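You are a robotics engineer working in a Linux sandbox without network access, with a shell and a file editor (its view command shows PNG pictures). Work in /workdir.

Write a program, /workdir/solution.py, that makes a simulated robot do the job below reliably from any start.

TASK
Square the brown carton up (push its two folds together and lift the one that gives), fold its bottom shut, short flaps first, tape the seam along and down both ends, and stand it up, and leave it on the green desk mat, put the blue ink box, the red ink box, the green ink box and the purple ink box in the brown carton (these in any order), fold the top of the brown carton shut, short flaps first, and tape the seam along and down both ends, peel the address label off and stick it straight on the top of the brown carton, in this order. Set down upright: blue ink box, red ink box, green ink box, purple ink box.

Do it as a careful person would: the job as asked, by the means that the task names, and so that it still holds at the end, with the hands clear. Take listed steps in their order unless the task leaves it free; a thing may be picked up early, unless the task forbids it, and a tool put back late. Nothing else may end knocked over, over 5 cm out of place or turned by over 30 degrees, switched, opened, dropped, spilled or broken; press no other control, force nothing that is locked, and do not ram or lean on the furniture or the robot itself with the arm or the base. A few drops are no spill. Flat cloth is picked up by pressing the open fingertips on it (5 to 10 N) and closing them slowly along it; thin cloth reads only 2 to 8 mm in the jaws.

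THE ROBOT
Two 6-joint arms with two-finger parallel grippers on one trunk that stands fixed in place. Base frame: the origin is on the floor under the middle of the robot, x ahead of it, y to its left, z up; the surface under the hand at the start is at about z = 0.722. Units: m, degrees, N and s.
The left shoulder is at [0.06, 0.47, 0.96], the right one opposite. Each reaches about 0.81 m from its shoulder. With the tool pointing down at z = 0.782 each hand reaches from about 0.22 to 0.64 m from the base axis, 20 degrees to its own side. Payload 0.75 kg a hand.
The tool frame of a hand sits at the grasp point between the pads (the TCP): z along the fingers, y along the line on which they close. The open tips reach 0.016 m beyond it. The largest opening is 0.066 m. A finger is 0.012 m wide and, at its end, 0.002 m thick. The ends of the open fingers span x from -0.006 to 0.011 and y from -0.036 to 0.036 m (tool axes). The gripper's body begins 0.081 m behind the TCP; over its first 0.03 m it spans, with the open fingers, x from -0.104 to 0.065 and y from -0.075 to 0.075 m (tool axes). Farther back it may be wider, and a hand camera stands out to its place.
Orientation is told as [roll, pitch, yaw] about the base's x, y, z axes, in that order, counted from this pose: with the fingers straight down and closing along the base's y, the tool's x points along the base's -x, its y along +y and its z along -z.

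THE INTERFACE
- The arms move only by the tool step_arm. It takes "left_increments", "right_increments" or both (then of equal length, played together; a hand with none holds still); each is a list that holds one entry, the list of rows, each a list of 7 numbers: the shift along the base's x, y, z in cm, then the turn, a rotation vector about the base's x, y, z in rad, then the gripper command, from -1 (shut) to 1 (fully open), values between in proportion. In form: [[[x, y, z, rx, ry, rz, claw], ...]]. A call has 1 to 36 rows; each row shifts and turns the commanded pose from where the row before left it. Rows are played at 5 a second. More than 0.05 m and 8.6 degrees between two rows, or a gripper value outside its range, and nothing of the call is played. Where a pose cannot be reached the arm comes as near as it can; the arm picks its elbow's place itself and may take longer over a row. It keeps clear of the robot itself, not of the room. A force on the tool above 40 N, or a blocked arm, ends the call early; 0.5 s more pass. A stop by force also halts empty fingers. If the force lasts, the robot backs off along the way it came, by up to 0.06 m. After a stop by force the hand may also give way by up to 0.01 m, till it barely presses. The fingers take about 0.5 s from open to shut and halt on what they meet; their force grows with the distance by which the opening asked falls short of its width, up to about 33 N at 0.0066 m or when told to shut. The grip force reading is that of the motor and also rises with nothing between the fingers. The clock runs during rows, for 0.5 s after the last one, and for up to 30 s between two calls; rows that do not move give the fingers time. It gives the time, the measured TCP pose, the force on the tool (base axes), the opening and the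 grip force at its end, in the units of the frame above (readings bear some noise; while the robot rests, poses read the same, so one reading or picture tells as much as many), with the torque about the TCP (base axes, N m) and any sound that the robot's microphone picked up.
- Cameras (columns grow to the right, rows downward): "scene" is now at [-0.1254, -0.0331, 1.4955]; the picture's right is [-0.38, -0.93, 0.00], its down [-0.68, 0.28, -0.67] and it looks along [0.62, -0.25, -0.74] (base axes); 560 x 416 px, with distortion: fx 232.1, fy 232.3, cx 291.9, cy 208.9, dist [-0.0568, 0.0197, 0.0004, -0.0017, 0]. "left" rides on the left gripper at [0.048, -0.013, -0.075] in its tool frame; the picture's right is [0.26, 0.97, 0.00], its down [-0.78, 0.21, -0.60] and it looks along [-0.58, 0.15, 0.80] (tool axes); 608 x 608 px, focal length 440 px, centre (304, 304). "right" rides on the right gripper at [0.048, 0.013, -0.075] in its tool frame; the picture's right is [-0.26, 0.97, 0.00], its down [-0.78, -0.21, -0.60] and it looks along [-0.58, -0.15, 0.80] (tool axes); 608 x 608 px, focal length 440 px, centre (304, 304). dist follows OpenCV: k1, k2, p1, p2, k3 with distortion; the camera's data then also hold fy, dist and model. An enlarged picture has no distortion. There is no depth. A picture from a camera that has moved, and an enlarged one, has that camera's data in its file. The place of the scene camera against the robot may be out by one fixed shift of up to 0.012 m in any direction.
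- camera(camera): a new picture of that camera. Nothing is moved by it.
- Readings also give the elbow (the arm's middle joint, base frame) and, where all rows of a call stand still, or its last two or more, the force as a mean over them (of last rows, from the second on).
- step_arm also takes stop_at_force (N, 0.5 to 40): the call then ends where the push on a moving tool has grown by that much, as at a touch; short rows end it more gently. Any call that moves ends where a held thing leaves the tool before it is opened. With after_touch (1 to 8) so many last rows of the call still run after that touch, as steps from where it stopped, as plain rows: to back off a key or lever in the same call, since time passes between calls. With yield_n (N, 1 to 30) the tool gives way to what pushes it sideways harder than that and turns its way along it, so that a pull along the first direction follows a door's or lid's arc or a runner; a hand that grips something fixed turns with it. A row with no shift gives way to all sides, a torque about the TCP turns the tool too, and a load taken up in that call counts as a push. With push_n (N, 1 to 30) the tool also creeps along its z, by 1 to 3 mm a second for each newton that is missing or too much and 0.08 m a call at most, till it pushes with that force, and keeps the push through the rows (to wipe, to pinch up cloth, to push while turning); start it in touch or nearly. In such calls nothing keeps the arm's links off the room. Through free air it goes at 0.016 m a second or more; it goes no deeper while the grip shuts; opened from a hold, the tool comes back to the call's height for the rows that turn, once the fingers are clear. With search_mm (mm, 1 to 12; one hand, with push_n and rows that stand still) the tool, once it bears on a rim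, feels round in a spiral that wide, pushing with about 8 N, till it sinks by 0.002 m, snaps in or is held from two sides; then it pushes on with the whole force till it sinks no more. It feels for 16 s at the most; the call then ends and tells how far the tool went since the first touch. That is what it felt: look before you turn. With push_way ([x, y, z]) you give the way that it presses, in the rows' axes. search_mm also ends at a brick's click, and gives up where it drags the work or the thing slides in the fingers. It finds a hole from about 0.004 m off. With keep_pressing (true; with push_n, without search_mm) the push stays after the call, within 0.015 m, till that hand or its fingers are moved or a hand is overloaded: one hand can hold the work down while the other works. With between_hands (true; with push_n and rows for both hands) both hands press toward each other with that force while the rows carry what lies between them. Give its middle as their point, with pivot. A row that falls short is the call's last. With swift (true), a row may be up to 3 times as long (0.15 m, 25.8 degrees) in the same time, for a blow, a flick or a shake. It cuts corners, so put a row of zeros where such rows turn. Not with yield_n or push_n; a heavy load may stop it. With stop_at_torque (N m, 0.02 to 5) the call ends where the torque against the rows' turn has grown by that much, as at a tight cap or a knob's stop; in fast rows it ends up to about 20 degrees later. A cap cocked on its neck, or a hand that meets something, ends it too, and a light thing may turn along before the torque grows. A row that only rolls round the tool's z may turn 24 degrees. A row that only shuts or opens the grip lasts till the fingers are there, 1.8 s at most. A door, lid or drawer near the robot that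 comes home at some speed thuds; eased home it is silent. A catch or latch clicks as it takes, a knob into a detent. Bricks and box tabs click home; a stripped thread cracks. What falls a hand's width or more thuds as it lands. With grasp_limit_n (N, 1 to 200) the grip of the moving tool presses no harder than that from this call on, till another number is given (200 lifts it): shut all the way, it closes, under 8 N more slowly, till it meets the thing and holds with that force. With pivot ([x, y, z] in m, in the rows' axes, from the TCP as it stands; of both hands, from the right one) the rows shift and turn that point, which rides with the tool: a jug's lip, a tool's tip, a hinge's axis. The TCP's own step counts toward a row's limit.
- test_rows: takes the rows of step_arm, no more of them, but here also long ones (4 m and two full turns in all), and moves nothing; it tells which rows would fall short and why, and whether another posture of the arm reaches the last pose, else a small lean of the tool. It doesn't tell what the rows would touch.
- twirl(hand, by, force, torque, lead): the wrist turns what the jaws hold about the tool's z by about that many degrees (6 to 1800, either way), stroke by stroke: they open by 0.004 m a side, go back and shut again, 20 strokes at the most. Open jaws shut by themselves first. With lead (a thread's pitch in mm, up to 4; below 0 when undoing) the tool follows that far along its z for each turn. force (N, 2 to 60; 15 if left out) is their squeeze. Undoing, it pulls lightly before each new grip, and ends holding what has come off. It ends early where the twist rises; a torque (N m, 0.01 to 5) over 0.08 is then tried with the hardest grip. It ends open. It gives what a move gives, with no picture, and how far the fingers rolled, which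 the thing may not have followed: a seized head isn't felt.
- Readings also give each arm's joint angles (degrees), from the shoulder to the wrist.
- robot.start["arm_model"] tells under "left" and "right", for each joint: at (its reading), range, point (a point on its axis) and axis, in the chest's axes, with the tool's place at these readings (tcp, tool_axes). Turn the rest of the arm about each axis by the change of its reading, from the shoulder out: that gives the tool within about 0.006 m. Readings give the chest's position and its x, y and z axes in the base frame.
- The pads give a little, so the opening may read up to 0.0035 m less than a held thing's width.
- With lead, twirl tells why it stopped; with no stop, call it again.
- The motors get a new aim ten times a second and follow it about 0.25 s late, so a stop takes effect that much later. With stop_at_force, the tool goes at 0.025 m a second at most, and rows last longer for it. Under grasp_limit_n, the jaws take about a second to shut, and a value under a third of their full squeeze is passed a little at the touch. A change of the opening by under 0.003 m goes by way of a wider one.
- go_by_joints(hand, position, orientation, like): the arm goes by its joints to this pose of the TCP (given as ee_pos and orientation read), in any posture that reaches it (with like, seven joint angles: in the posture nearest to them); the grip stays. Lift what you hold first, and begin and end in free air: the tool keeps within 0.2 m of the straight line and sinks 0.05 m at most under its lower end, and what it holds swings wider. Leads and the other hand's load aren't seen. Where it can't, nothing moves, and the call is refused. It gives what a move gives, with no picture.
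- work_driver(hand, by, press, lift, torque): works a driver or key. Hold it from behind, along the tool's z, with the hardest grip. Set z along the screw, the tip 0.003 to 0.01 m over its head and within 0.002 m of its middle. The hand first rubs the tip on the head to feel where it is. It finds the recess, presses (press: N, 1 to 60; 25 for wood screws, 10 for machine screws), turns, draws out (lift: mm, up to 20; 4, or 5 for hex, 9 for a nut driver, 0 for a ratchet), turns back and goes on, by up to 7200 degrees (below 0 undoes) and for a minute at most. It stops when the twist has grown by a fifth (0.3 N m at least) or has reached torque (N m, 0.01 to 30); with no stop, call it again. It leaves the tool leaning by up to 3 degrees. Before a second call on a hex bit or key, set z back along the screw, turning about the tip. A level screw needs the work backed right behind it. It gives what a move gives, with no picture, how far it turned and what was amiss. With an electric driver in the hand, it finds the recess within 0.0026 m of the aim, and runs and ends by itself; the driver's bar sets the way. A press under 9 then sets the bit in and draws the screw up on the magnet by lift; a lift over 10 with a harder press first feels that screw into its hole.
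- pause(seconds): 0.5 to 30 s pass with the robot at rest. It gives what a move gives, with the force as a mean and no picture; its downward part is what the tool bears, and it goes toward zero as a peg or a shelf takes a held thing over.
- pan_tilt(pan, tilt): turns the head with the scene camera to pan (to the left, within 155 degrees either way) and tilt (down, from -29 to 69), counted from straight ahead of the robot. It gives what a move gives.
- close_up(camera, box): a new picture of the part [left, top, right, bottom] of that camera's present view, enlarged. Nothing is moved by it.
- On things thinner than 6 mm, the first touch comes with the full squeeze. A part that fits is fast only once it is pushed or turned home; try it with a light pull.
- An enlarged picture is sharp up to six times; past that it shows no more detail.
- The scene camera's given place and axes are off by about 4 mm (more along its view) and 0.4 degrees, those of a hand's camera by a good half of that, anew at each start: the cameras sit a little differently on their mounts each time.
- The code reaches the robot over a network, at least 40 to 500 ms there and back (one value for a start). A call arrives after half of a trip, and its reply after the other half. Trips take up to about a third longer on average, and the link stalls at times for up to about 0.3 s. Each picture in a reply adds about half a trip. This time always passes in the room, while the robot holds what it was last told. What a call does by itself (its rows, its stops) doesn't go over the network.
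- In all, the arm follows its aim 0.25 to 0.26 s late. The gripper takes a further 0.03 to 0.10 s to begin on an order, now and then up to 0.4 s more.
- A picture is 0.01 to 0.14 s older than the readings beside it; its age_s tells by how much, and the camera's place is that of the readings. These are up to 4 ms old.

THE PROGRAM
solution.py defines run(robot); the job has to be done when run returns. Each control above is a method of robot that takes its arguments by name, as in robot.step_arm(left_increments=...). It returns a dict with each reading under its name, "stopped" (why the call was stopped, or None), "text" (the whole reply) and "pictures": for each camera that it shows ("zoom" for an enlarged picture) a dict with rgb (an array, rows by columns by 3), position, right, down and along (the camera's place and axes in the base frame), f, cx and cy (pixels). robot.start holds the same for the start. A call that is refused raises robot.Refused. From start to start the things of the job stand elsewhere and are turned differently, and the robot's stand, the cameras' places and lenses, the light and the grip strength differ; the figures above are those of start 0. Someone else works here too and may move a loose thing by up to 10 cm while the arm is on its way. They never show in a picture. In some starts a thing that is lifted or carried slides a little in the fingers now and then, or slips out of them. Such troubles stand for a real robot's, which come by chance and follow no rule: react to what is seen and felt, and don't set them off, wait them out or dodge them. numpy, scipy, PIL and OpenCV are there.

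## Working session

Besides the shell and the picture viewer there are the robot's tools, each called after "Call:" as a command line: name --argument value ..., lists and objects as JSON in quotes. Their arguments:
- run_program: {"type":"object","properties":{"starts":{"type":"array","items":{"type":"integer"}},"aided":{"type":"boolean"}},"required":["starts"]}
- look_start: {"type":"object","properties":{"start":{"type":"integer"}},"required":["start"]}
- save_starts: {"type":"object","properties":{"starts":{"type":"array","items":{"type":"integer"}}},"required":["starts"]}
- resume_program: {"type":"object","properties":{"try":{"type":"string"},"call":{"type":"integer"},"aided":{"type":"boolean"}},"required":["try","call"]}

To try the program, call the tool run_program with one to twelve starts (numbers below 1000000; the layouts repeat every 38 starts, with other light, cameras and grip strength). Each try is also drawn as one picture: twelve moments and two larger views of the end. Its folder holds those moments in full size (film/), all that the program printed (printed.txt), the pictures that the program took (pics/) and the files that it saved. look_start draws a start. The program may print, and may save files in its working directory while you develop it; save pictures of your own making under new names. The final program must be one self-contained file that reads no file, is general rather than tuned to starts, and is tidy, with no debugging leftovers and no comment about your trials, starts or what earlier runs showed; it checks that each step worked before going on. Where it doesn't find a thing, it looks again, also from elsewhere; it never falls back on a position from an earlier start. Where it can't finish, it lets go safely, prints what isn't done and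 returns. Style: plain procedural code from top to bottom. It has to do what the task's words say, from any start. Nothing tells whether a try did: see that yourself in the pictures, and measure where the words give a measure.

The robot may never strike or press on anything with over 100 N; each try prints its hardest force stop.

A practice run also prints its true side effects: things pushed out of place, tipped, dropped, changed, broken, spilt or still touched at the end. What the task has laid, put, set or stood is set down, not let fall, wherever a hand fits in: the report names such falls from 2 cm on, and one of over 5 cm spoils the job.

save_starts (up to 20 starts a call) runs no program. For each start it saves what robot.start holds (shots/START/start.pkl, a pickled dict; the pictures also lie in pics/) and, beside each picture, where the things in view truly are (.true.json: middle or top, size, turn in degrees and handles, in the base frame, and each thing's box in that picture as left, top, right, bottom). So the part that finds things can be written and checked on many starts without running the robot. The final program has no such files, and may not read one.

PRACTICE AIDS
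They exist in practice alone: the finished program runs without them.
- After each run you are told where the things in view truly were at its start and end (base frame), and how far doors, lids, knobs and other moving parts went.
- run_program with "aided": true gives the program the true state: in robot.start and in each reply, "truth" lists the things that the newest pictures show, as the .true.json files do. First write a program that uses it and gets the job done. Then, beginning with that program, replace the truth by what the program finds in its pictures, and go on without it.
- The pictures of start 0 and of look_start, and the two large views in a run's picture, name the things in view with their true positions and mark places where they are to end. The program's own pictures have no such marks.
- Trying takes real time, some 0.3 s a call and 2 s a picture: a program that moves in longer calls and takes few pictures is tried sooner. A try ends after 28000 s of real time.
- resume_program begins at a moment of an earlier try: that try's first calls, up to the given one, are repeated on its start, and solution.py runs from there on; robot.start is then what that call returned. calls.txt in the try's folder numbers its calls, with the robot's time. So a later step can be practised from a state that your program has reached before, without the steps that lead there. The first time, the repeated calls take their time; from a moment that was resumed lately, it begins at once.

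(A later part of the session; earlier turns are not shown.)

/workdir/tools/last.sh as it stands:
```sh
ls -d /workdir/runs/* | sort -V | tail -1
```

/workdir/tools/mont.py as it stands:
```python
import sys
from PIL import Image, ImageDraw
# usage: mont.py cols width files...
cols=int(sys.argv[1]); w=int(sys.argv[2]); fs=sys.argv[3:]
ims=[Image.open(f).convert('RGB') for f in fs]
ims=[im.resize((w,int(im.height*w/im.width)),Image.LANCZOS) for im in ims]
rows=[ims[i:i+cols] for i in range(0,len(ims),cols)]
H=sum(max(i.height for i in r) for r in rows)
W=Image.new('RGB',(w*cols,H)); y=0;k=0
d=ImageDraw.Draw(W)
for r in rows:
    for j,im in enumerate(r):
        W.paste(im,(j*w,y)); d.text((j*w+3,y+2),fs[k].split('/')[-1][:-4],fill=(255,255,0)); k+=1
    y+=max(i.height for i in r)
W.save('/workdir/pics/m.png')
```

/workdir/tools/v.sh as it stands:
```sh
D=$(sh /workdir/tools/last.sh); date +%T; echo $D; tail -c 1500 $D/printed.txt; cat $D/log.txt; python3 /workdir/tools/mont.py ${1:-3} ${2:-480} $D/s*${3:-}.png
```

Call:
resume_program --try "012_start18" --call 58 --aided true

```text
start 18: the program ran to its end; ended at 208 s after 55 calls; force stops 1, the hardest at 43 N; side effects: none; picture: runs/013_start18/film.png
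truly, at the start (base frame, m): brown carton middle [0.472, -0.085, 0.724], turned -96.0 degrees; green desk mat top [0.47, -0.09, 0.722], turned -90.0 degrees; blue ink box middle [0.378, 0.166, 0.751], turned 46.0 degrees; brown carton inside top [0.423, -0.08, 0.795], turned -96.0 degrees; red ink box middle [0.362, 0.252, 0.751], turned -64.0 degrees; green ink box middle [0.514, 0.183, 0.751], turned -73.0 degrees; purple ink box middle [0.451, 0.26, 0.751], turned 61.0 degrees; address label middle [0.629, 0.224, 0.795], turned -110.0 degrees; brown carton left bottom flap middle [0.389, -0.046, 0.73], turned to 0.0 degrees (shut 90.0, open 0.0); brown carton front bottom flap middle [0.382, -0.076, 0.724], turned to 0.0 degrees (shut 90.0, open 0.0); brown carton left wall middle [0.476, -0.056, 0.73], turned to 2.0 degrees (shut 90.0, open 0.0); brown carton back bottom flap middle [0.367, -0.215, 0.733], turned to 0.0 degrees (shut 90.0, open 0.0); brown carton back wall middle [0.457, -0.225, 0.733], turned to 178.0 degrees (shut 90.0, open 0.0); brown carton left top flap middle [0.563, -0.065, 0.73], turned to 0.0 degrees (shut 90.0, open 0.0); brown carton front top flap middle [0.563, -0.095, 0.724], turned to 0.0 degrees (shut 90.0, open 0.0); brown carton back top flap middle [0.548, -0.234, 0.733], turned to 0.0 degrees (shut 90.0, open 0.0)
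truly, at the end (base frame, m): brown carton middle [0.48, -0.02, 0.724], turned -95.0 degrees; green desk mat top [0.47, -0.09, 0.722], turned -90.0 degrees; blue ink box middle [0.378, 0.166, 0.751], turned 46.0 degrees; brown carton inside top [0.431, -0.015, 0.795], turned -95.0 degrees; red ink box middle [0.362, 0.252, 0.751], turned -64.0 degrees; green ink box middle [0.521, 0.163, 0.751], turned -72.0 degrees; purple ink box middle [0.451, 0.26, 0.751], turned 61.0 degrees; brown carton left wall middle [0.483, 0.01, 0.73], turned to 2.0 degrees (shut 90.0, open 0.0); brown carton left top flap middle [0.57, 0.002, 0.73], turned to 0.0 degrees (shut 90.0, open 0.0); brown carton left bottom flap middle [0.396, 0.018, 0.73], turned to 0.0 degrees (shut 90.0, open 0.0); brown carton back wall middle [0.467, -0.159, 0.733], turned to 178.0 degrees (shut 90.0, open 0.0); brown carton right bottom flap middle [0.377, -0.181, 0.726], turned to 0.1 degrees (shut 90.0, open 0.0); brown carton front top flap middle [0.571, -0.029, 0.724], turned to 0.0 degrees (shut 90.0, open 0.0); brown carton front bottom flap middle [0.389, -0.011, 0.724], turned to 0.1 degrees (shut 90.0, open 0.0); red tape gun middle [0.473, -0.451, 0.749], turned 4.0 degrees; brown carton back bottom flap middle [0.376, -0.151, 0.733], turned to 0.0 degrees (shut 90.0, open 0.0)
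truly, parts that move: brown carton left bottom flap turns from 90 (shut) to 0 (open) degrees: 0 at the start, 0 to 0 on the way, 0 at the end; brown carton front bottom flap turns from 90 (shut) to 0 (open) degrees: 0 at the start, 0 to 0.1 on the way, 0.1 at the end; brown carton left wall turns from 90 (shut) to 0 (open) degrees: 2 at the start, 2 to 2 on the way, 2 at the end; brown carton back bottom flap turns from 90 (shut) to 0 (open) degrees: 0 at the start, 0 to 0 on the way, 0 at the end; brown carton back wall turns from 90 (shut) to 0 (open) degrees: 178 at the start, 178 to 178 on the way, 178 at the end; brown carton left top flap turns from 90 (shut) to 0 (open) degrees: 0 at the start, 0 to 0 on the way, 0 at the end; brown carton front top flap turns from 90 (shut) to 0 (open) degrees: 0 at the start, 0 to 0 on the way, 0 at the end; brown carton back top flap turns from 90 (shut) to 0 (open) degrees: 0 at the start, 0 to 0 on the way, 0 at the end
```

```bash
sh /workdir/tools/v.sh 3 400
```

```text
02:53:57
/workdir/runs/013_start18
60  r p 298 -353 724 e -1 -2 0 | 0 0 0 F -2 0 4 g 0.0
61  r p 299 -352 723 e 0 -1 -1 | 0 0 0 F -2 -1 4 g 0.0
62  r p 299 -352 721 e 0 -1 0 | 0 0 0 F -2 -2 12 g 0.0
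63  r p 299 -352 721 e 0 -1 0 | 0 0 0 F -3 -2 13 g 0.0
64  r p 299 -352 721 e 0 -1 3 | 0 0 0 F -8 -5 29 g 0.0
65  r p 299 -352 721 e 0 -1 3 | 0 0 0 F -8 -4 32 g 0.0
  !! 66 step_arm stopped in row 1 (right hand): the force on the tool passed its limit at 43 N (the readings are from after the stop); the commanded pose is now the measured one
66  r p 300 -357 721 e 0 0 0 | 0 0 0 F -3 -6 21 g 2.1
67  r p 299 -353 721 e -1 4 0 | 0 0 0 F -1 -1 1 g 0.0
72  l p 486 35 726 e 2 2 -1 | 0 0 0 F -8 7 3 g 65.9
72  r p 450 -330 734 e 6 14 10 | 0 -2 3 F -5 1 12 g 65.8
73  l p 485 24 728 e 3 3 1 | 0 0 0 F -10 11 4 g 65.9
73  r p 450 -325 731 e 5 8 6 | -1 -1 1 F -5 0 6 g 65.9
   C ('473 -84 727', -96, 2) bw178.0 lw2.0
75  l p 488 25 727 e 6 8 0 | 0 0 0 F -12 14 6 g 65.9
75  r p 452 -325 730 e 6 -7 5 | -1 0 0 F -10 -9 12 g 65.9
   C ('475 -83 727', -96, 2) bw178.0 lw2.0
77  l p 495 28 726 e 14 15 -1 | 1 0 0 F -10 16 7 g 65.9
77  r p 458 -321 730 e 10 -18 5 | -1 -1 0 F -10 -14 14 g 65.9
   C ('482 -80 727', -97, 2) bw178.0 lw2.0
79  l p 503 32 727 e 22 24 0 | 1 -1 0 F -11 18 8 g 65.9
79  r p 464 -317 730 e 14 -29 5 | -1 -1 0 F -12 -20 18 g 65.9
   C ('488 -76 727', -97, 2) bw178.0 lw2.0
87  l p 494 40 738 e 6 0 11 | -1 0 1 F -9 8 15 g 65.9
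87  r p 452 -326 731 e 3 11 7 | -1 -1 2 F -6 1 8 g 65.8
88  l p 499 34 737 e 11 6 10 | 0 0 2 F -8 10 14 g 65.9
88  r p 454 -322 727 e 4 4 2 | -1 0 0 F -5 -1 4 g 65.9
   C ('476 -76 724', -96, 0) bw178.0 lw2.0
90  l p 501 31 737 e 14 7 10 | 0 0 2 F -8 9 12 g 65.9
90  r p 455 -307 728 e 3 4 3 | -1 0 0 F -5 -2 4 g 65.9
   C ('477 -61 724', -96, 0) bw178.0 lw2.0
92  l p 501 26 737 e 15 7 10 | 0 0 2 F -7 10 12 g 65.9
92  r p 457 -292 728 e 3 4 3 | -1 0 0 F -5 -2 4 g 65.9
   C ('478 -46 724', -96, 0) bw178.0 lw2.0
94  l p 502 23 737 e 16 8 10 | 0 0 2 F -7 10 13 g 65.9
94  r p 458 -276 728 e 3 5 3 | 0 0 0 F -5 -2 4 g 65.9
   C ('479 -31 724', -96, 0) bw178.0 lw2.0
102  l p 493 92 727 e 1 2 0 | 0 0 0 F -9 8 3 g 65.9
102  r p 453 -283 727 e 1 6 3 | -1 0 0 F -5 -2 3 g 65.9
103  l p 494 81 727 e 3 4 0 | 0 0 0 F -9 10 3 g 65.9
103  r p 456 -274 728 e 2 2 3 | -1 0 0 F -6 -5 3 g 65.9
   C ('479 -28 724', -96, 0) bw178.0 lw2.0 rw2.0
105  l p 500 85 726 e 10 12 -1 | 1 0 0 F -10 12 6 g 65.9
105  r p 460 -270 727 e 6 -8 2 | -1 0 0 F -6 -9 2 g 65.9
   C ('482 -23 724', -96, 0) bw178.0 lw2.0 rw2.0
107  l p 507 91 726 e 17 22 -1 | 1 0 0 F -6 12 5 g 65.9
107  r p 465 -264 726 e 9 -17 1 | -2 0 0 F -8 -13 3 g 65.9
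   C ('487 -17 724', -96, 0) bw178.0 lw2.0 rw2.0
109  l p 511 94 726 e 22 30 -1 | 1 0 1 F -10 19 7 g 65.9
109  r p 471 -261 726 e 13 -29 1 | -2 1 0 F -10 -17 8 g 65.9
   C ('491 -14 724', -95, 0) bw178.0 lw2.0 rw2.0
```

```bash
cd /workdir && ls && ls runs && cat dev/harness.py && cat solution.py
```

```text
dev
pics
runs
shots
solution.py
src
start0
tools
002_start1
004_start9
005_start9
006_start20
007_start20
008_start20
009_start20
010_start18
011_start32
011_start47
011_start9
012_start18
013_start18
import sys,pickle,glob,time,os
os.environ.setdefault('OPENBLAS_NUM_THREADS','1')
for _f in sorted(glob.glob('/workdir/src/*.py')): exec(compile(open(_f).read(),_f,'exec'))
if 'run' in globals(): run_all=run
from PIL import Image
np.set_printoptions(precision=3,suppress=True,linewidth=200)
D=Record(n=0,k=0,truth={},log=sys.stdout,hist=[])
def L(*a): print(*a,file=D.log,flush=True)
def I(v): return ' '.join(str(int(round(x))) for x in np.ravel(v))
def mm(v): return I(np.array(v)*1000)
class Proxy:
    def __init__(s,r): s._r=r; s.start=r.start; s.Refused=r.Refused
    def __getattr__(s,name):
        def f(**kw):
            D.n+=1; r=getattr(s._r,name)(**kw)
            if 'truth' in r: D.truth={t['name']:t for t in r['truth']}
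            if 'left_ee_pos' in r:
                ex=[l for l in r['text'].split('\n') if not l.startswith(('clock','left_','right_','chest','head','left joints','right joints','stops so'))]
                if ex: L('  !!',D.n,name,' / '.join(ex)[:220])
            return r
        return f
def state(): return {k:v for k,v in vars(W).items() if k!='robot'}
def mark(name):
    pickle.dump((D.n,state()),open(f'mark_{name}.pkl','wb')); L('== mark',name,'call',D.n,'t',W.reading['clock'])
def load(run,name):
    D.n,st=pickle.load(open(glob.glob(f'/workdir/runs/{run}*/mark_{name}.pkl')[0],'rb')); vars(W).update(st)
def begin(robot,run=None,name=None):
    D.log=open('log.txt','w'); P=Proxy(robot)
    if run: load(run,name)
    D.truth={t['name']:t for t in robot.start.get('truth',[])}
    W.robot=P; return P
def keep(view,tag=''):
    D.k+=1; nm=f"s{D.k:02d}_{D.n}_{tag}"; Image.fromarray(view.rgb).save(nm+'.png')
    pickle.dump((Record(**{k:v for k,v in vars(view).items() if k in('rgb','p','R','f','centre','dist')}),D.truth,{k:v for k,v in state().items() if k!='head'}),open(nm+'.pkl','wb')); return view
def zoom(c,r=0.2,tag=''): return keep(look(np.array(c),r),tag)
def cam(h): return keep(hand_look(h),h)
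def st(*hands,tag=''):
    for h in hands or HANDS:
        p,R=where(h); a=W.arm[h]
        L(D.n,tag,h[0],'p',mm(p),'e',mm(p-a.p),'|',I(np.degrees(to_rotvec(R@a.R.T))),'F',I(force(h)),'g',round(jaw_gap(h)*1000,1))
def tw(p):
    "truth point -> my frame"
    m=np.array(D.truth['green desk mat']['top']) if 'green desk mat' in D.truth else np.array([round((W.mat[0]-.02)/.05)*.05+.02,round((W.mat[1]-.01)/.05)*.05+.01,MAT_Z])
    return W.mat+turn(Z,W.mat_yaw)@(np.array(p)-m)
def tcarton():
    T=D.truth; c=T.get('brown carton')
    L('   C',c and (mm(tw(c['centre'])),int(c['yaw']),c['tilt']),' '.join(''.join(w[0] for w in k.split()[2:])+str(round(t['now'],1 if 'wall' in k else None)) for k,t in sorted(T.items()) if 'now' in t and abs(t['now'])>0.5))
import sys; sys.path.insert(0,'/workdir/dev')
from harness import *
def run(robot):
    P=begin(robot,'012','cal')
    h='right'; p=W.mat+[-0.17,-0.26,-0.002]
    approach(h,pose(p+0.03*Z,leaning(0,0),0.0))
    for z in (0.004,0.001,-0.002,-0.005):
        move(h,pose(p+z*Z),speed=0.03); st(h); note(P.pause(seconds=3)); st(h)
    shift(h,0.08*Z)
    for la,lb in ((20,20),(28,28),(8,8)):
        zoom(W.mat,0.25)
        c=D.truth['brown carton']; a=c['yaw']; u=heading(a)
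        O=tw(c['centre']); O[2]=0.722
        A=O-0.1*u; B=O+0.1*u; C=B+0.14*u
        RL=leaning(a,la,180); RR=leaning(a+180,lb,180)
        approach('left',pose(A-0.025*u+0.05*Z,RL,OPEN)); approach('right',pose(C+0.025*u+0.05*Z,RR,OPEN))
        move_both({'left':[pose(A-0.02*u+0.005*Z)],'right':[pose(C+0.02*u+0.002*Z)]},speed=0.05); st()
        for sq in (0.0,0.015,0.03,0.045):
            move_both({'left':[pose(A+(0.3*sq-0.008)*u+0.005*Z)],'right':[pose(C+(0.008-sq)*u+0.003*Z)]},speed=0.03,rest=5); st()
            zoom(B,0.22); tcarton()
            if D.truth['brown carton left wall']['now']>4: 
                cam('left');cam('right'); mark('open'); return
        cam('left');cam('right')
        move_both({'left':[pose(A-0.02*u+0.005*Z),pose(A-0.025*u+0.05*Z)],'right':[pose(C+0.02*u+0.003*Z),pose(C+0.025*u+0.05*Z)]},speed=0.05)
```

```bash
cd /workdir && cat src/10_kin.py src/20_move.py
```

```text
"""Set up a flat carton, tape its bottom, pack four ink boxes, tape its top and label it."""
from types import SimpleNamespace as Record

import cv2
import numpy as np
from scipy import ndimage
from scipy.optimize import least_squares
from scipy.spatial.transform import Rotation

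HANDS = ("left", "right")
X, Y, Z = np.eye(3)
MAT_Z, TABLE_Z = 0.722, 0.720
MAT_SIZE = np.array([0.30, 0.40])

# All that is known at the moment: the robot, its newest readings, both arms and the things.
W = Record()


class Stuck(Exception):
    """A step could not be done."""


# ---------------------------------------------------------------- geometry

def unit(v):
    v = np.asarray(v, float)
    return v / np.linalg.norm(v)


def dist(a, b):
    return float(np.linalg.norm(np.subtract(a, b)))


def cos(degrees):
    return np.cos(np.radians(degrees))


def sin(degrees):
    return np.sin(np.radians(degrees))


def wrap(angle, period=360.0):
    return (angle + period / 2) % period - period / 2


def heading(yaw):
    return np.array([cos(yaw), sin(yaw), 0.0])


def yaw_of(v):
    return float(np.degrees(np.arctan2(v[1], v[0])))


def from_rotvec(v):
    return cv2.Rodrigues(np.array(v, float))[0]


def to_rotvec(R):
    return Rotation.from_matrix(R).as_rotvec()


def turn(axis, degrees):
    return from_rotvec(unit(axis) * np.radians(degrees))


def angle_between(R1, R2):
    return float(np.degrees(np.arccos(np.clip((np.trace(R1.T @ R2) - 1) / 2, -1, 1))))


def frame(z, x=None, y=None):
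    """Axes with the given z, and with x (or y) as near as can be to the given direction."""
    z = unit(z)
    x = unit(np.cross(y, z) if x is None else x - z * (z @ x))
    return np.column_stack([x, np.cross(z, x), z])


def leaning(yaw, lean, roll=0.0):
    """Tool axes: fingers down, then swung by lean toward yaw; at roll 0 the camera is below."""
    return turn(Z, yaw) @ turn(Y, -lean) @ np.diag([-1.0, 1, -1]) @ turn(Z, roll)


# ---------------------------------------------------------------- arm model

SHOULDER = {"left": np.array([0.06, 0.47, 0.96]), "right": np.array([0.06, -0.47, 0.96])}
JOINT_SIGN = {"left": np.array([-1.0, 1, 1, -1, 1, -1]), "right": np.ones(6)}
JOINT_LOW = np.array([-175.0, -104, 14, -175, -105, -175])
JOINT_HIGH = np.array([175.0, 70, 178, 175, 126, 175])
UPPER_ARM, FOREARM, HAND_LENGTH, UPPER_ARM_RISE = 0.30584, 0.3, 0.1998, 78.78
TIP = 0.016
FLANGE_TO_TOOL = np.array([[0.0, 0, 1], [0, 1, 0], [-1, 0, 0]])
# Errors of an arm: six joint zeros, its foot's shift and tilt, two link lengths, camera mount.
ARM_ERROR_SPREAD = np.array([0.7, 0.7, 0.7, 2, 2, 2, 0.004, 0.004, 0.003, 0.006, 0.006, 0.001, 0.001,
                             0.003, 0.003, 0.003, 0.004, 0.004, 0.004])
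NO_ERROR = np.zeros(len(ARM_ERROR_SPREAD))


def chain(hand, q, error=NO_ERROR):
    """Fingertip place, tool axes, joint axes and joint places at these joint angles."""
    q = q + error[:6]
    shoulder = SHOULDER[hand] + error[6:9]
    R1 = from_rotvec([error[9], error[10], 0]) @ turn(Z, q[0])
    R3 = R1 @ turn(Y, q[1] + q[2] - 90)
    R4 = R3 @ turn(X, q[3])
    R = R4 @ turn(Y, q[4]) @ turn(X, q[5]) @ FLANGE_TO_TOOL
    rise = UPPER_ARM_RISE - q[1]
    elbow = shoulder + (UPPER_ARM + error[11]) * (R1 @ [cos(rise), 0, sin(rise)])
    wrist = elbow + (FOREARM + error[12]) * R3[:, 0]
    axes = np.array([R1[:, 2], R1[:, 1], R1[:, 1], R3[:, 0], R4[:, 1], R[:, 2]])
    places = np.array([shoulder, shoulder, elbow, wrist, wrist, wrist])
    return wrist + (HAND_LENGTH + TIP) * R[:, 2], R, axes, places


def postures(hand, p, R):
    """Both sets of joint angles that put the fingertips at p; none if that is out of reach."""
    error = W.arm[hand].error
    foot = from_rotvec([error[9], error[10], 0])
    wrist = foot.T @ (p - (HAND_LENGTH + TIP) * R[:, 2] - SHOULDER[hand] - error[6:9])
    a, b, c = UPPER_ARM + error[11], FOREARM + error[12], np.linalg.norm(wrist)
    if not 0.1 < c < a + b:
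        return []
    line = np.degrees(np.arcsin(wrist[2] / c))
    upper = line + np.degrees(np.arccos((a * a + c * c - b * b) / (2 * a * c)))
    fore = line - np.degrees(np.arccos((b * b + c * c - a * a) / (2 * b * c)))
    q1, q2 = yaw_of(wrist), UPPER_ARM_RISE - upper
    M = (foot @ turn(Z, q1) @ turn(Y, -fore)).T @ R @ FLANGE_TO_TOOL.T
    q4, q5, q6 = np.degrees([np.arctan2(M[1, 0], -M[2, 0]), np.arccos(np.clip(M[0, 0], -1, 1)),
                             np.arctan2(M[0, 1], M[0, 2])])
    return [wrap(np.array([q1, q2, 90 - q2 - fore, *wrist_angles]) - error[:6])
            for wrist_angles in ((q4, q5, q6), (q4 + 180, -q5, q6 + 180))]


def posture_near(hand, p, R, near):
    options = [near + wrap(q - near) for q in postures(hand, p, R)]
    return min(options, key=lambda q: np.abs(q - near).sum(), default=None)


def joint_room(q):
    """Degrees left to the nearest end of a joint."""
    return -99.0 if q is None else float(min((q - JOINT_LOW).min(), (JOINT_HIGH - q).min()))


def joint_lag(hand, q, way):
    """Degrees by which the joints rest off their command after moving that way (+1 or -1)."""
    p, R, axes, places = chain(hand, q)
    masses = [(0.8, p - 0.126 * R[:, 2] - 0.01 * R[:, 0], 6),
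              (0.85, 0.35 * places[2] + 0.65 * places[3], 3),
              (0.8, 0.3 * places[1] + 0.7 * places[2], 2)]
    load = W.arm[hand].load
    if load:
        masses.append((load.mass, p + R @ load.centre, 6))
    torque = np.zeros(6)
    for mass, centre, joints in masses:
        lever = centre - places[:joints]
        torque[:joints] += 9.8 * mass * (lever[:, 0] * axes[:joints, 1] - lever[:, 1] * axes[:joints, 0])
    sag = np.array([0, 0.147, 0.12, 0.9, 0.45, 1.5]) * torque
    friction = np.array([0.08, 0.05, 0.05, 0.17, 0.22, 0.2])
    friction = friction + np.array([0, 0.095, 0.09, 0.2, 0.2, 0.5]) * np.abs(torque)
    return sag - way * friction


# ---------------------------------------------------------------- clearance

def grid(xs, ys, zs, radius):
    return [(x, y, z, radius) for x in xs for y in ys for z in zs]


# Balls (x, y, z, radius) that cover the gripper's body, in tool axes from the fingertips.
BODY_BALLS = np.array(
    grid((-0.013, 0.013), np.linspace(-0.063, 0.063, 8), (-0.108, -0.122), 0.014)
    + grid((0.035, 0.053), (-0.011, 0.011), (-0.099,), 0.013)
    + grid((-0.098,), (-0.012, 0.012), (-0.125, -0.14), 0.018)
    + grid((-0.078, -0.05), (0,), (-0.138,), 0.024)
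    + grid((-0.02,), (0,), (-0.125,), 0.026)
    + grid((0,), (0,), (-0.15, -0.18, -0.21), 0.034))


def finger_balls(gap):
    balls = []
    for back in np.linspace(0.003, 0.087, 15):
        half = min(0.003 + 0.32 * back, 0.026)
        thick = min(0.4 * back, 0.023)
        middle = 0.0025 * (1 - back / 0.1)
        sides = [side * (gap / 2 + out) for side in (-1, 1) for out in (0.003, thick)]
        balls += grid((middle - half, middle + half), sides, (-back,), 0.003)
    return np.array(balls)


def arm_balls(hand, q, gap=None, load=True):
    """Balls that cover the forearm and the hand; the fingers only if their gap is given."""
    p, R, _, places = chain(hand, q, W.arm[hand].error)
    parts = [BODY_BALLS] if gap is None else [BODY_BALLS, finger_balls(gap)]
    if load and W.arm[hand].load:
        parts.append(W.arm[hand].load.balls)
    balls = np.vstack(parts)
    balls[:, :3] = p + balls[:, :3] @ R.T
    forearm = np.column_stack([np.linspace(places[2], places[3], 9), np.full(9, 0.042)])
    return np.vstack([balls, forearm])


def block(centre, axes, size):
    return Record(centre=np.array(centre, float), axes=axes, half=np.array(size) / 2)


def gap_to_blocks(balls, blocks):
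    least = 1.0
    for b in blocks:
        beyond = np.abs((balls[:, :3] - b.centre) @ b.axes) - b.half
        outside = np.linalg.norm(np.maximum(beyond, 0), axis=1) + np.minimum(beyond.max(1), 0)
        least = min(least, (outside - balls[:, 3]).min())
    return float(least)


def gap_between(a, b):
    square = (a[:, None, 0] - b[:, 0]) ** 2 + (a[:, None, 1] - b[:, 1]) ** 2 + (a[:, None, 2] - b[:, 2]) ** 2
    return float((np.sqrt(square) - a[:, 3:] - b[:, 3]).min())


def obstacles(*except_for):
    return [b for name, blocks in W.blocks.items() if name not in except_for for b in blocks]


def other(hand):
    return HANDS[hand == "left"]


def clearance(hand, q, gap=None, ignore=(), load=True):
    """Distance from the arm in that posture to the things about and to the other arm."""
    balls = arm_balls(hand, q, gap, load)
    least = gap_to_blocks(balls, obstacles(*ignore))
    if "arm" not in ignore:
        mate = W.arm[other(hand)]
        least = min(least, gap_between(balls, arm_balls(other(hand), mate.q, mate.gap)) - 0.01)
    return least
# ---------------------------------------------------------------- moving

OPEN = 0.066
PARKED = {"left": np.array([10.0, -20, 95, 0, 95, 0]), "right": np.array([-35.0, -20, 95, 0, 95, 0])}


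def note(reply):
    W.reading = reply
    return reply


def read_joints(hand):
    return np.delete(W.reading[hand + "_joint angles"], 2) * JOINT_SIGN[hand]


def read_pose(hand):
    R = Rotation.from_euler("xyz", W.reading[hand + "_orientation"], degrees=True).as_matrix()
    return np.array(W.reading[hand + "_ee_pos"]), R @ np.diag([-1.0, 1, -1])


def where(hand):
    """The true place of the fingertips and the true tool axes."""
    return chain(hand, read_joints(hand), W.arm[hand].error)[:2]


def force(hand):
    return np.array(W.reading[hand + "_ft_force"])


def jaw_gap(hand):
    return W.reading[hand + "_finger_gap"]


def tcp_pose(hand, q):
    p, R = chain(hand, q)[:2]
    return p - TIP * R[:, 2], R


def adopt_measured(hand):
    arm = W.arm[hand]
    arm.command, arm.q, arm.trim = read_pose(hand), read_joints(hand), np.zeros(6)
    arm.p, arm.R = where(hand)


def row_to(hand, q, gap):
    """The row that brings the joints to q, with their lag allowed for."""
    arm = W.arm[hand]
    arm.way = np.clip(arm.way + (q - arm.q) / 0.25, -1, 1)
    p, R = tcp_pose(hand, q - joint_lag(hand, q, arm.way) + arm.trim)
    shift, spin = p - arm.command[0], to_rotvec(R @ arm.command[1].T)
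    shift *= min(1, 0.0495 / (np.linalg.norm(shift) + 1e-9))
    spin *= min(1, 0.148 / (np.linalg.norm(spin) + 1e-9))
    arm.command = arm.command[0] + shift, from_rotvec(spin) @ arm.command[1]
    arm.q, arm.gap = q, gap
    arm.p, arm.R = chain(hand, q, arm.error)[:2]
    return [float(v) for v in (*(100 * shift), *spin, np.clip(2 * gap / OPEN - 1, -1, 1))]


def play(steps, rest=0, **options):
    """Play lists of (joint angles, gap) for one or both hands; False if the robot stopped."""
    count = max(map(len, steps.values())) + rest
    for first in range(0, count, 36):
        span = range(first, min(first + 36, count))
        rows = {hand + "_increments": [[row_to(hand, *path[min(i, len(path) - 1)]) for i in span]]
                for hand, path in steps.items()}
        if note(W.robot.step_arm(**rows, **options))["stopped"]:
            for hand in steps:
                adopt_measured(hand)
            return False
    return True


def pose(p=None, R=None, gap=None):
    """A way point for the fingertips; what is left out stays as it is."""
    return Record(p=p, R=R, gap=gap)


def straight_steps(paths, speed, spin_speed, start=None):
    """Joint steps along straight lines through the way points; None if they cannot be reached."""
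    now = start or {hand: W.arm[hand] for hand in paths}
    now = {hand: Record(p=a.p, R=a.R, gap=a.gap, q=a.q) for hand, a in now.items()}
    steps = {hand: [] for hand in paths}
    for i in range(max(map(len, paths.values()))):
        ends, seconds = {}, 0.0
        for hand, path in paths.items():
            a, b = now[hand], path[min(i, len(path) - 1)]
            b = pose(*(old if new is None else new for old, new in zip((a.p, a.R, a.gap), (b.p, b.R, b.gap))))
            seconds = max(seconds, dist(a.p, b.p) / speed, angle_between(a.R, b.R) / spin_speed)
            ends[hand] = b
        count = max(1, int(np.ceil(5 * seconds - 0.01)))
        for hand, b in ends.items():
            a = now[hand]
            b.q, spin = a.q, to_rotvec(b.R @ a.R.T)
            for t in np.arange(1, count + 1) / count:
                b.q = posture_near(hand, a.p + t * (b.p - a.p), from_rotvec(t * spin) @ a.R, b.q)
                if joint_room(b.q) < 0:
                    return None
                steps[hand].append((b.q, a.gap + t * (b.gap - a.gap)))
        now = ends
    return steps


def move_both(paths, speed=0.1, spin_speed=30.0, rest=0, **options):
    steps = straight_steps(paths, speed, spin_speed)
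    if steps is None:
        raise Stuck("a place is out of reach")
    return play(steps, rest, **options)


def move(hand, *path, **options):
    return move_both({hand: path}, **options)


def shift(hand, by, **options):
    return move(hand, pose(W.arm[hand].p + by), **options)


def set_jaws(hand, gap, rest=3, **options):
    return play({hand: [(W.arm[hand].q, gap)]}, rest, **options)


def settle(*hands, within=0.0015):
    """In free air, trim the command until the fingertips are where they should be."""
    for _ in range(4):
        off = [h for h in hands
               if dist(where(h)[0], W.arm[h].p) > within or angle_between(where(h)[1], W.arm[h].R) > 1.0]
        if not off:
            return
        for hand in off:
            W.arm[hand].trim = W.arm[hand].trim + 0.9 * (W.arm[hand].q - read_joints(hand))
        play({hand: [(W.arm[hand].q, W.arm[hand].gap)] for hand in off}, rest=1)


def joint_steps(hand, corners, gap, speed):
    """Joint steps along straight lines in joint space, eased in and out."""
    steps = []
    for a, b in zip(corners, corners[1:]):
        poses = [chain(hand, q)[:2] for q in np.linspace(a, b, 7)]
        pace = max(max(dist(p[0], q[0]) / speed, angle_between(p[1], q[1]) / (200 * speed))
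                   for p, q in zip(poses, poses[1:]))
        count = int(max(30 * pace, np.abs(b - a).max() / 9)) + 1
        shares = np.cumsum([0.5] + [1.0] * count + [0.5])
        steps += [(a + (b - a) * t, gap) for t in shares / shares[-1]]
    return steps


def lifted(hand, q, height):
    """A posture with the same wrist angles and the wrist higher, and drawn in if need be."""
    rise = np.degrees(height / 0.45)
    return np.clip(q + [0, -1.3 * rise, 0.5 * rise, 0, 0.8 * rise * cos(q[3]), 0], JOINT_LOW + 2, JOINT_HIGH - 2)


def plan_route(hand, goal, gap):
    """Corners of the shortest of a few routes in joint space that keeps clear of everything."""
    start = W.arm[hand].q
    routes = [[start, goal]]
    for height in (0.06, 0.13, 0.22):
        a, b = lifted(hand, start, height), lifted(hand, goal, height)
        routes += [[start, b, goal], [start, a, goal], [start, a, b, goal]]
    for height in (0.06, 0.13, 0.22):
        a, b = lifted(hand, start, height), lifted(hand, goal, height)
        aside = PARKED[hand][:3]
        routes.append([start, a, np.r_[aside, a[3:]], np.r_[aside, b[3:]], b, goal])
    ends = [(q, clearance(hand, q, gap)) for q in (start, goal)]
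    best, best_lack = None, 1.0
    for route in routes:
        lack = 0.0
        for q, _ in joint_steps(hand, route, gap, 0.12):
            wanted = min([0.035] + [room - 0.002 + 0.001 * np.abs(q - end).max() for end, room in ends])
            lack = max(lack, wanted - clearance(hand, q, gap))
            if lack >= best_lack:
                break
        if lack < best_lack:
            best, best_lack = route, lack
        if lack == 0:
            break
    if best_lack > 0.03:
        raise Stuck("the %s arm finds no free way" % hand)
    return best


def travel(hand, goal, gap=None, speed=0.18):
    """Go to these joint angles through free air."""
    gap = W.arm[hand].gap if gap is None else gap
    for _ in range(3):
        W.arm[hand].trim = np.zeros(6)
        went = play({hand: joint_steps(hand, plan_route(hand, goal, gap), gap, speed)})
        if not went and W.arm[hand].load:
            return False
        if went:
            if np.abs(read_joints(hand) - goal).max() > 4 or dist(where(hand)[0], W.arm[hand].p) > 0.015:
                go_by_joints(hand, goal)
            return True
    raise Stuck("the %s arm is blocked" % hand)


def go_by_joints(hand, q):
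    """Let the robot take the arm to these joint angles, which also makes its command known."""
    arm = W.arm[hand]
    arm.way, arm.trim = np.clip((q - read_joints(hand)) / 2, -1, 1), np.zeros(6)
    p, R = tcp_pose(hand, q - joint_lag(hand, q, arm.way))
    angles = Rotation.from_matrix(R @ np.diag([-1.0, 1, -1])).as_euler("xyz", degrees=True)
    note(W.robot.go_by_joints(hand=hand, position=p.tolist(), orientation=angles.tolist(),
                              like=np.insert(q * JOINT_SIGN[hand], 2, 0).tolist()))
    arm.command, arm.q = (p, R), q
    arm.p, arm.R = chain(hand, q, arm.error)[:2]
    if W.reading["stopped"]:
        adopt_measured(hand)


def posture_for(hand, *path):
    """The joint angles at the first way point from which the whole path goes best, or None."""
    best, best_score = None, -np.inf
    for q in postures(hand, path[0].p, path[0].R):
        start = {hand: Record(p=path[0].p, R=path[0].R, gap=0.0, q=q)}
        steps = straight_steps({hand: path}, 0.1, 30.0, start)
        if steps is None:
            continue
        angles = np.array([step[0] for step in steps[hand]])
        if np.abs(angles[:, 4]).min() < 10:
            continue
        wrist_room = min((angles - JOINT_LOW)[:, 3:].min(), (JOINT_HIGH - angles)[:, 3:].min())
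        score = 20 * min(wrist_room, 12) - abs(q[3])
        if score > best_score:
            best, best_score = q, score
    return best


def approach(hand, *path, speed=0.18):
    """Travel to the first way point, in a posture from which the others can be reached."""
    q = posture_for(hand, *path)
    if q is None:
        raise Stuck("a place is out of the %s arm's reach" % hand)
    return travel(hand, q, path[0].gap, speed)


def park(*hands):
    for hand in hands:
        if np.abs(W.arm[hand].q - PARKED[hand]).max() > 1:
            travel(hand, PARKED[hand])
```

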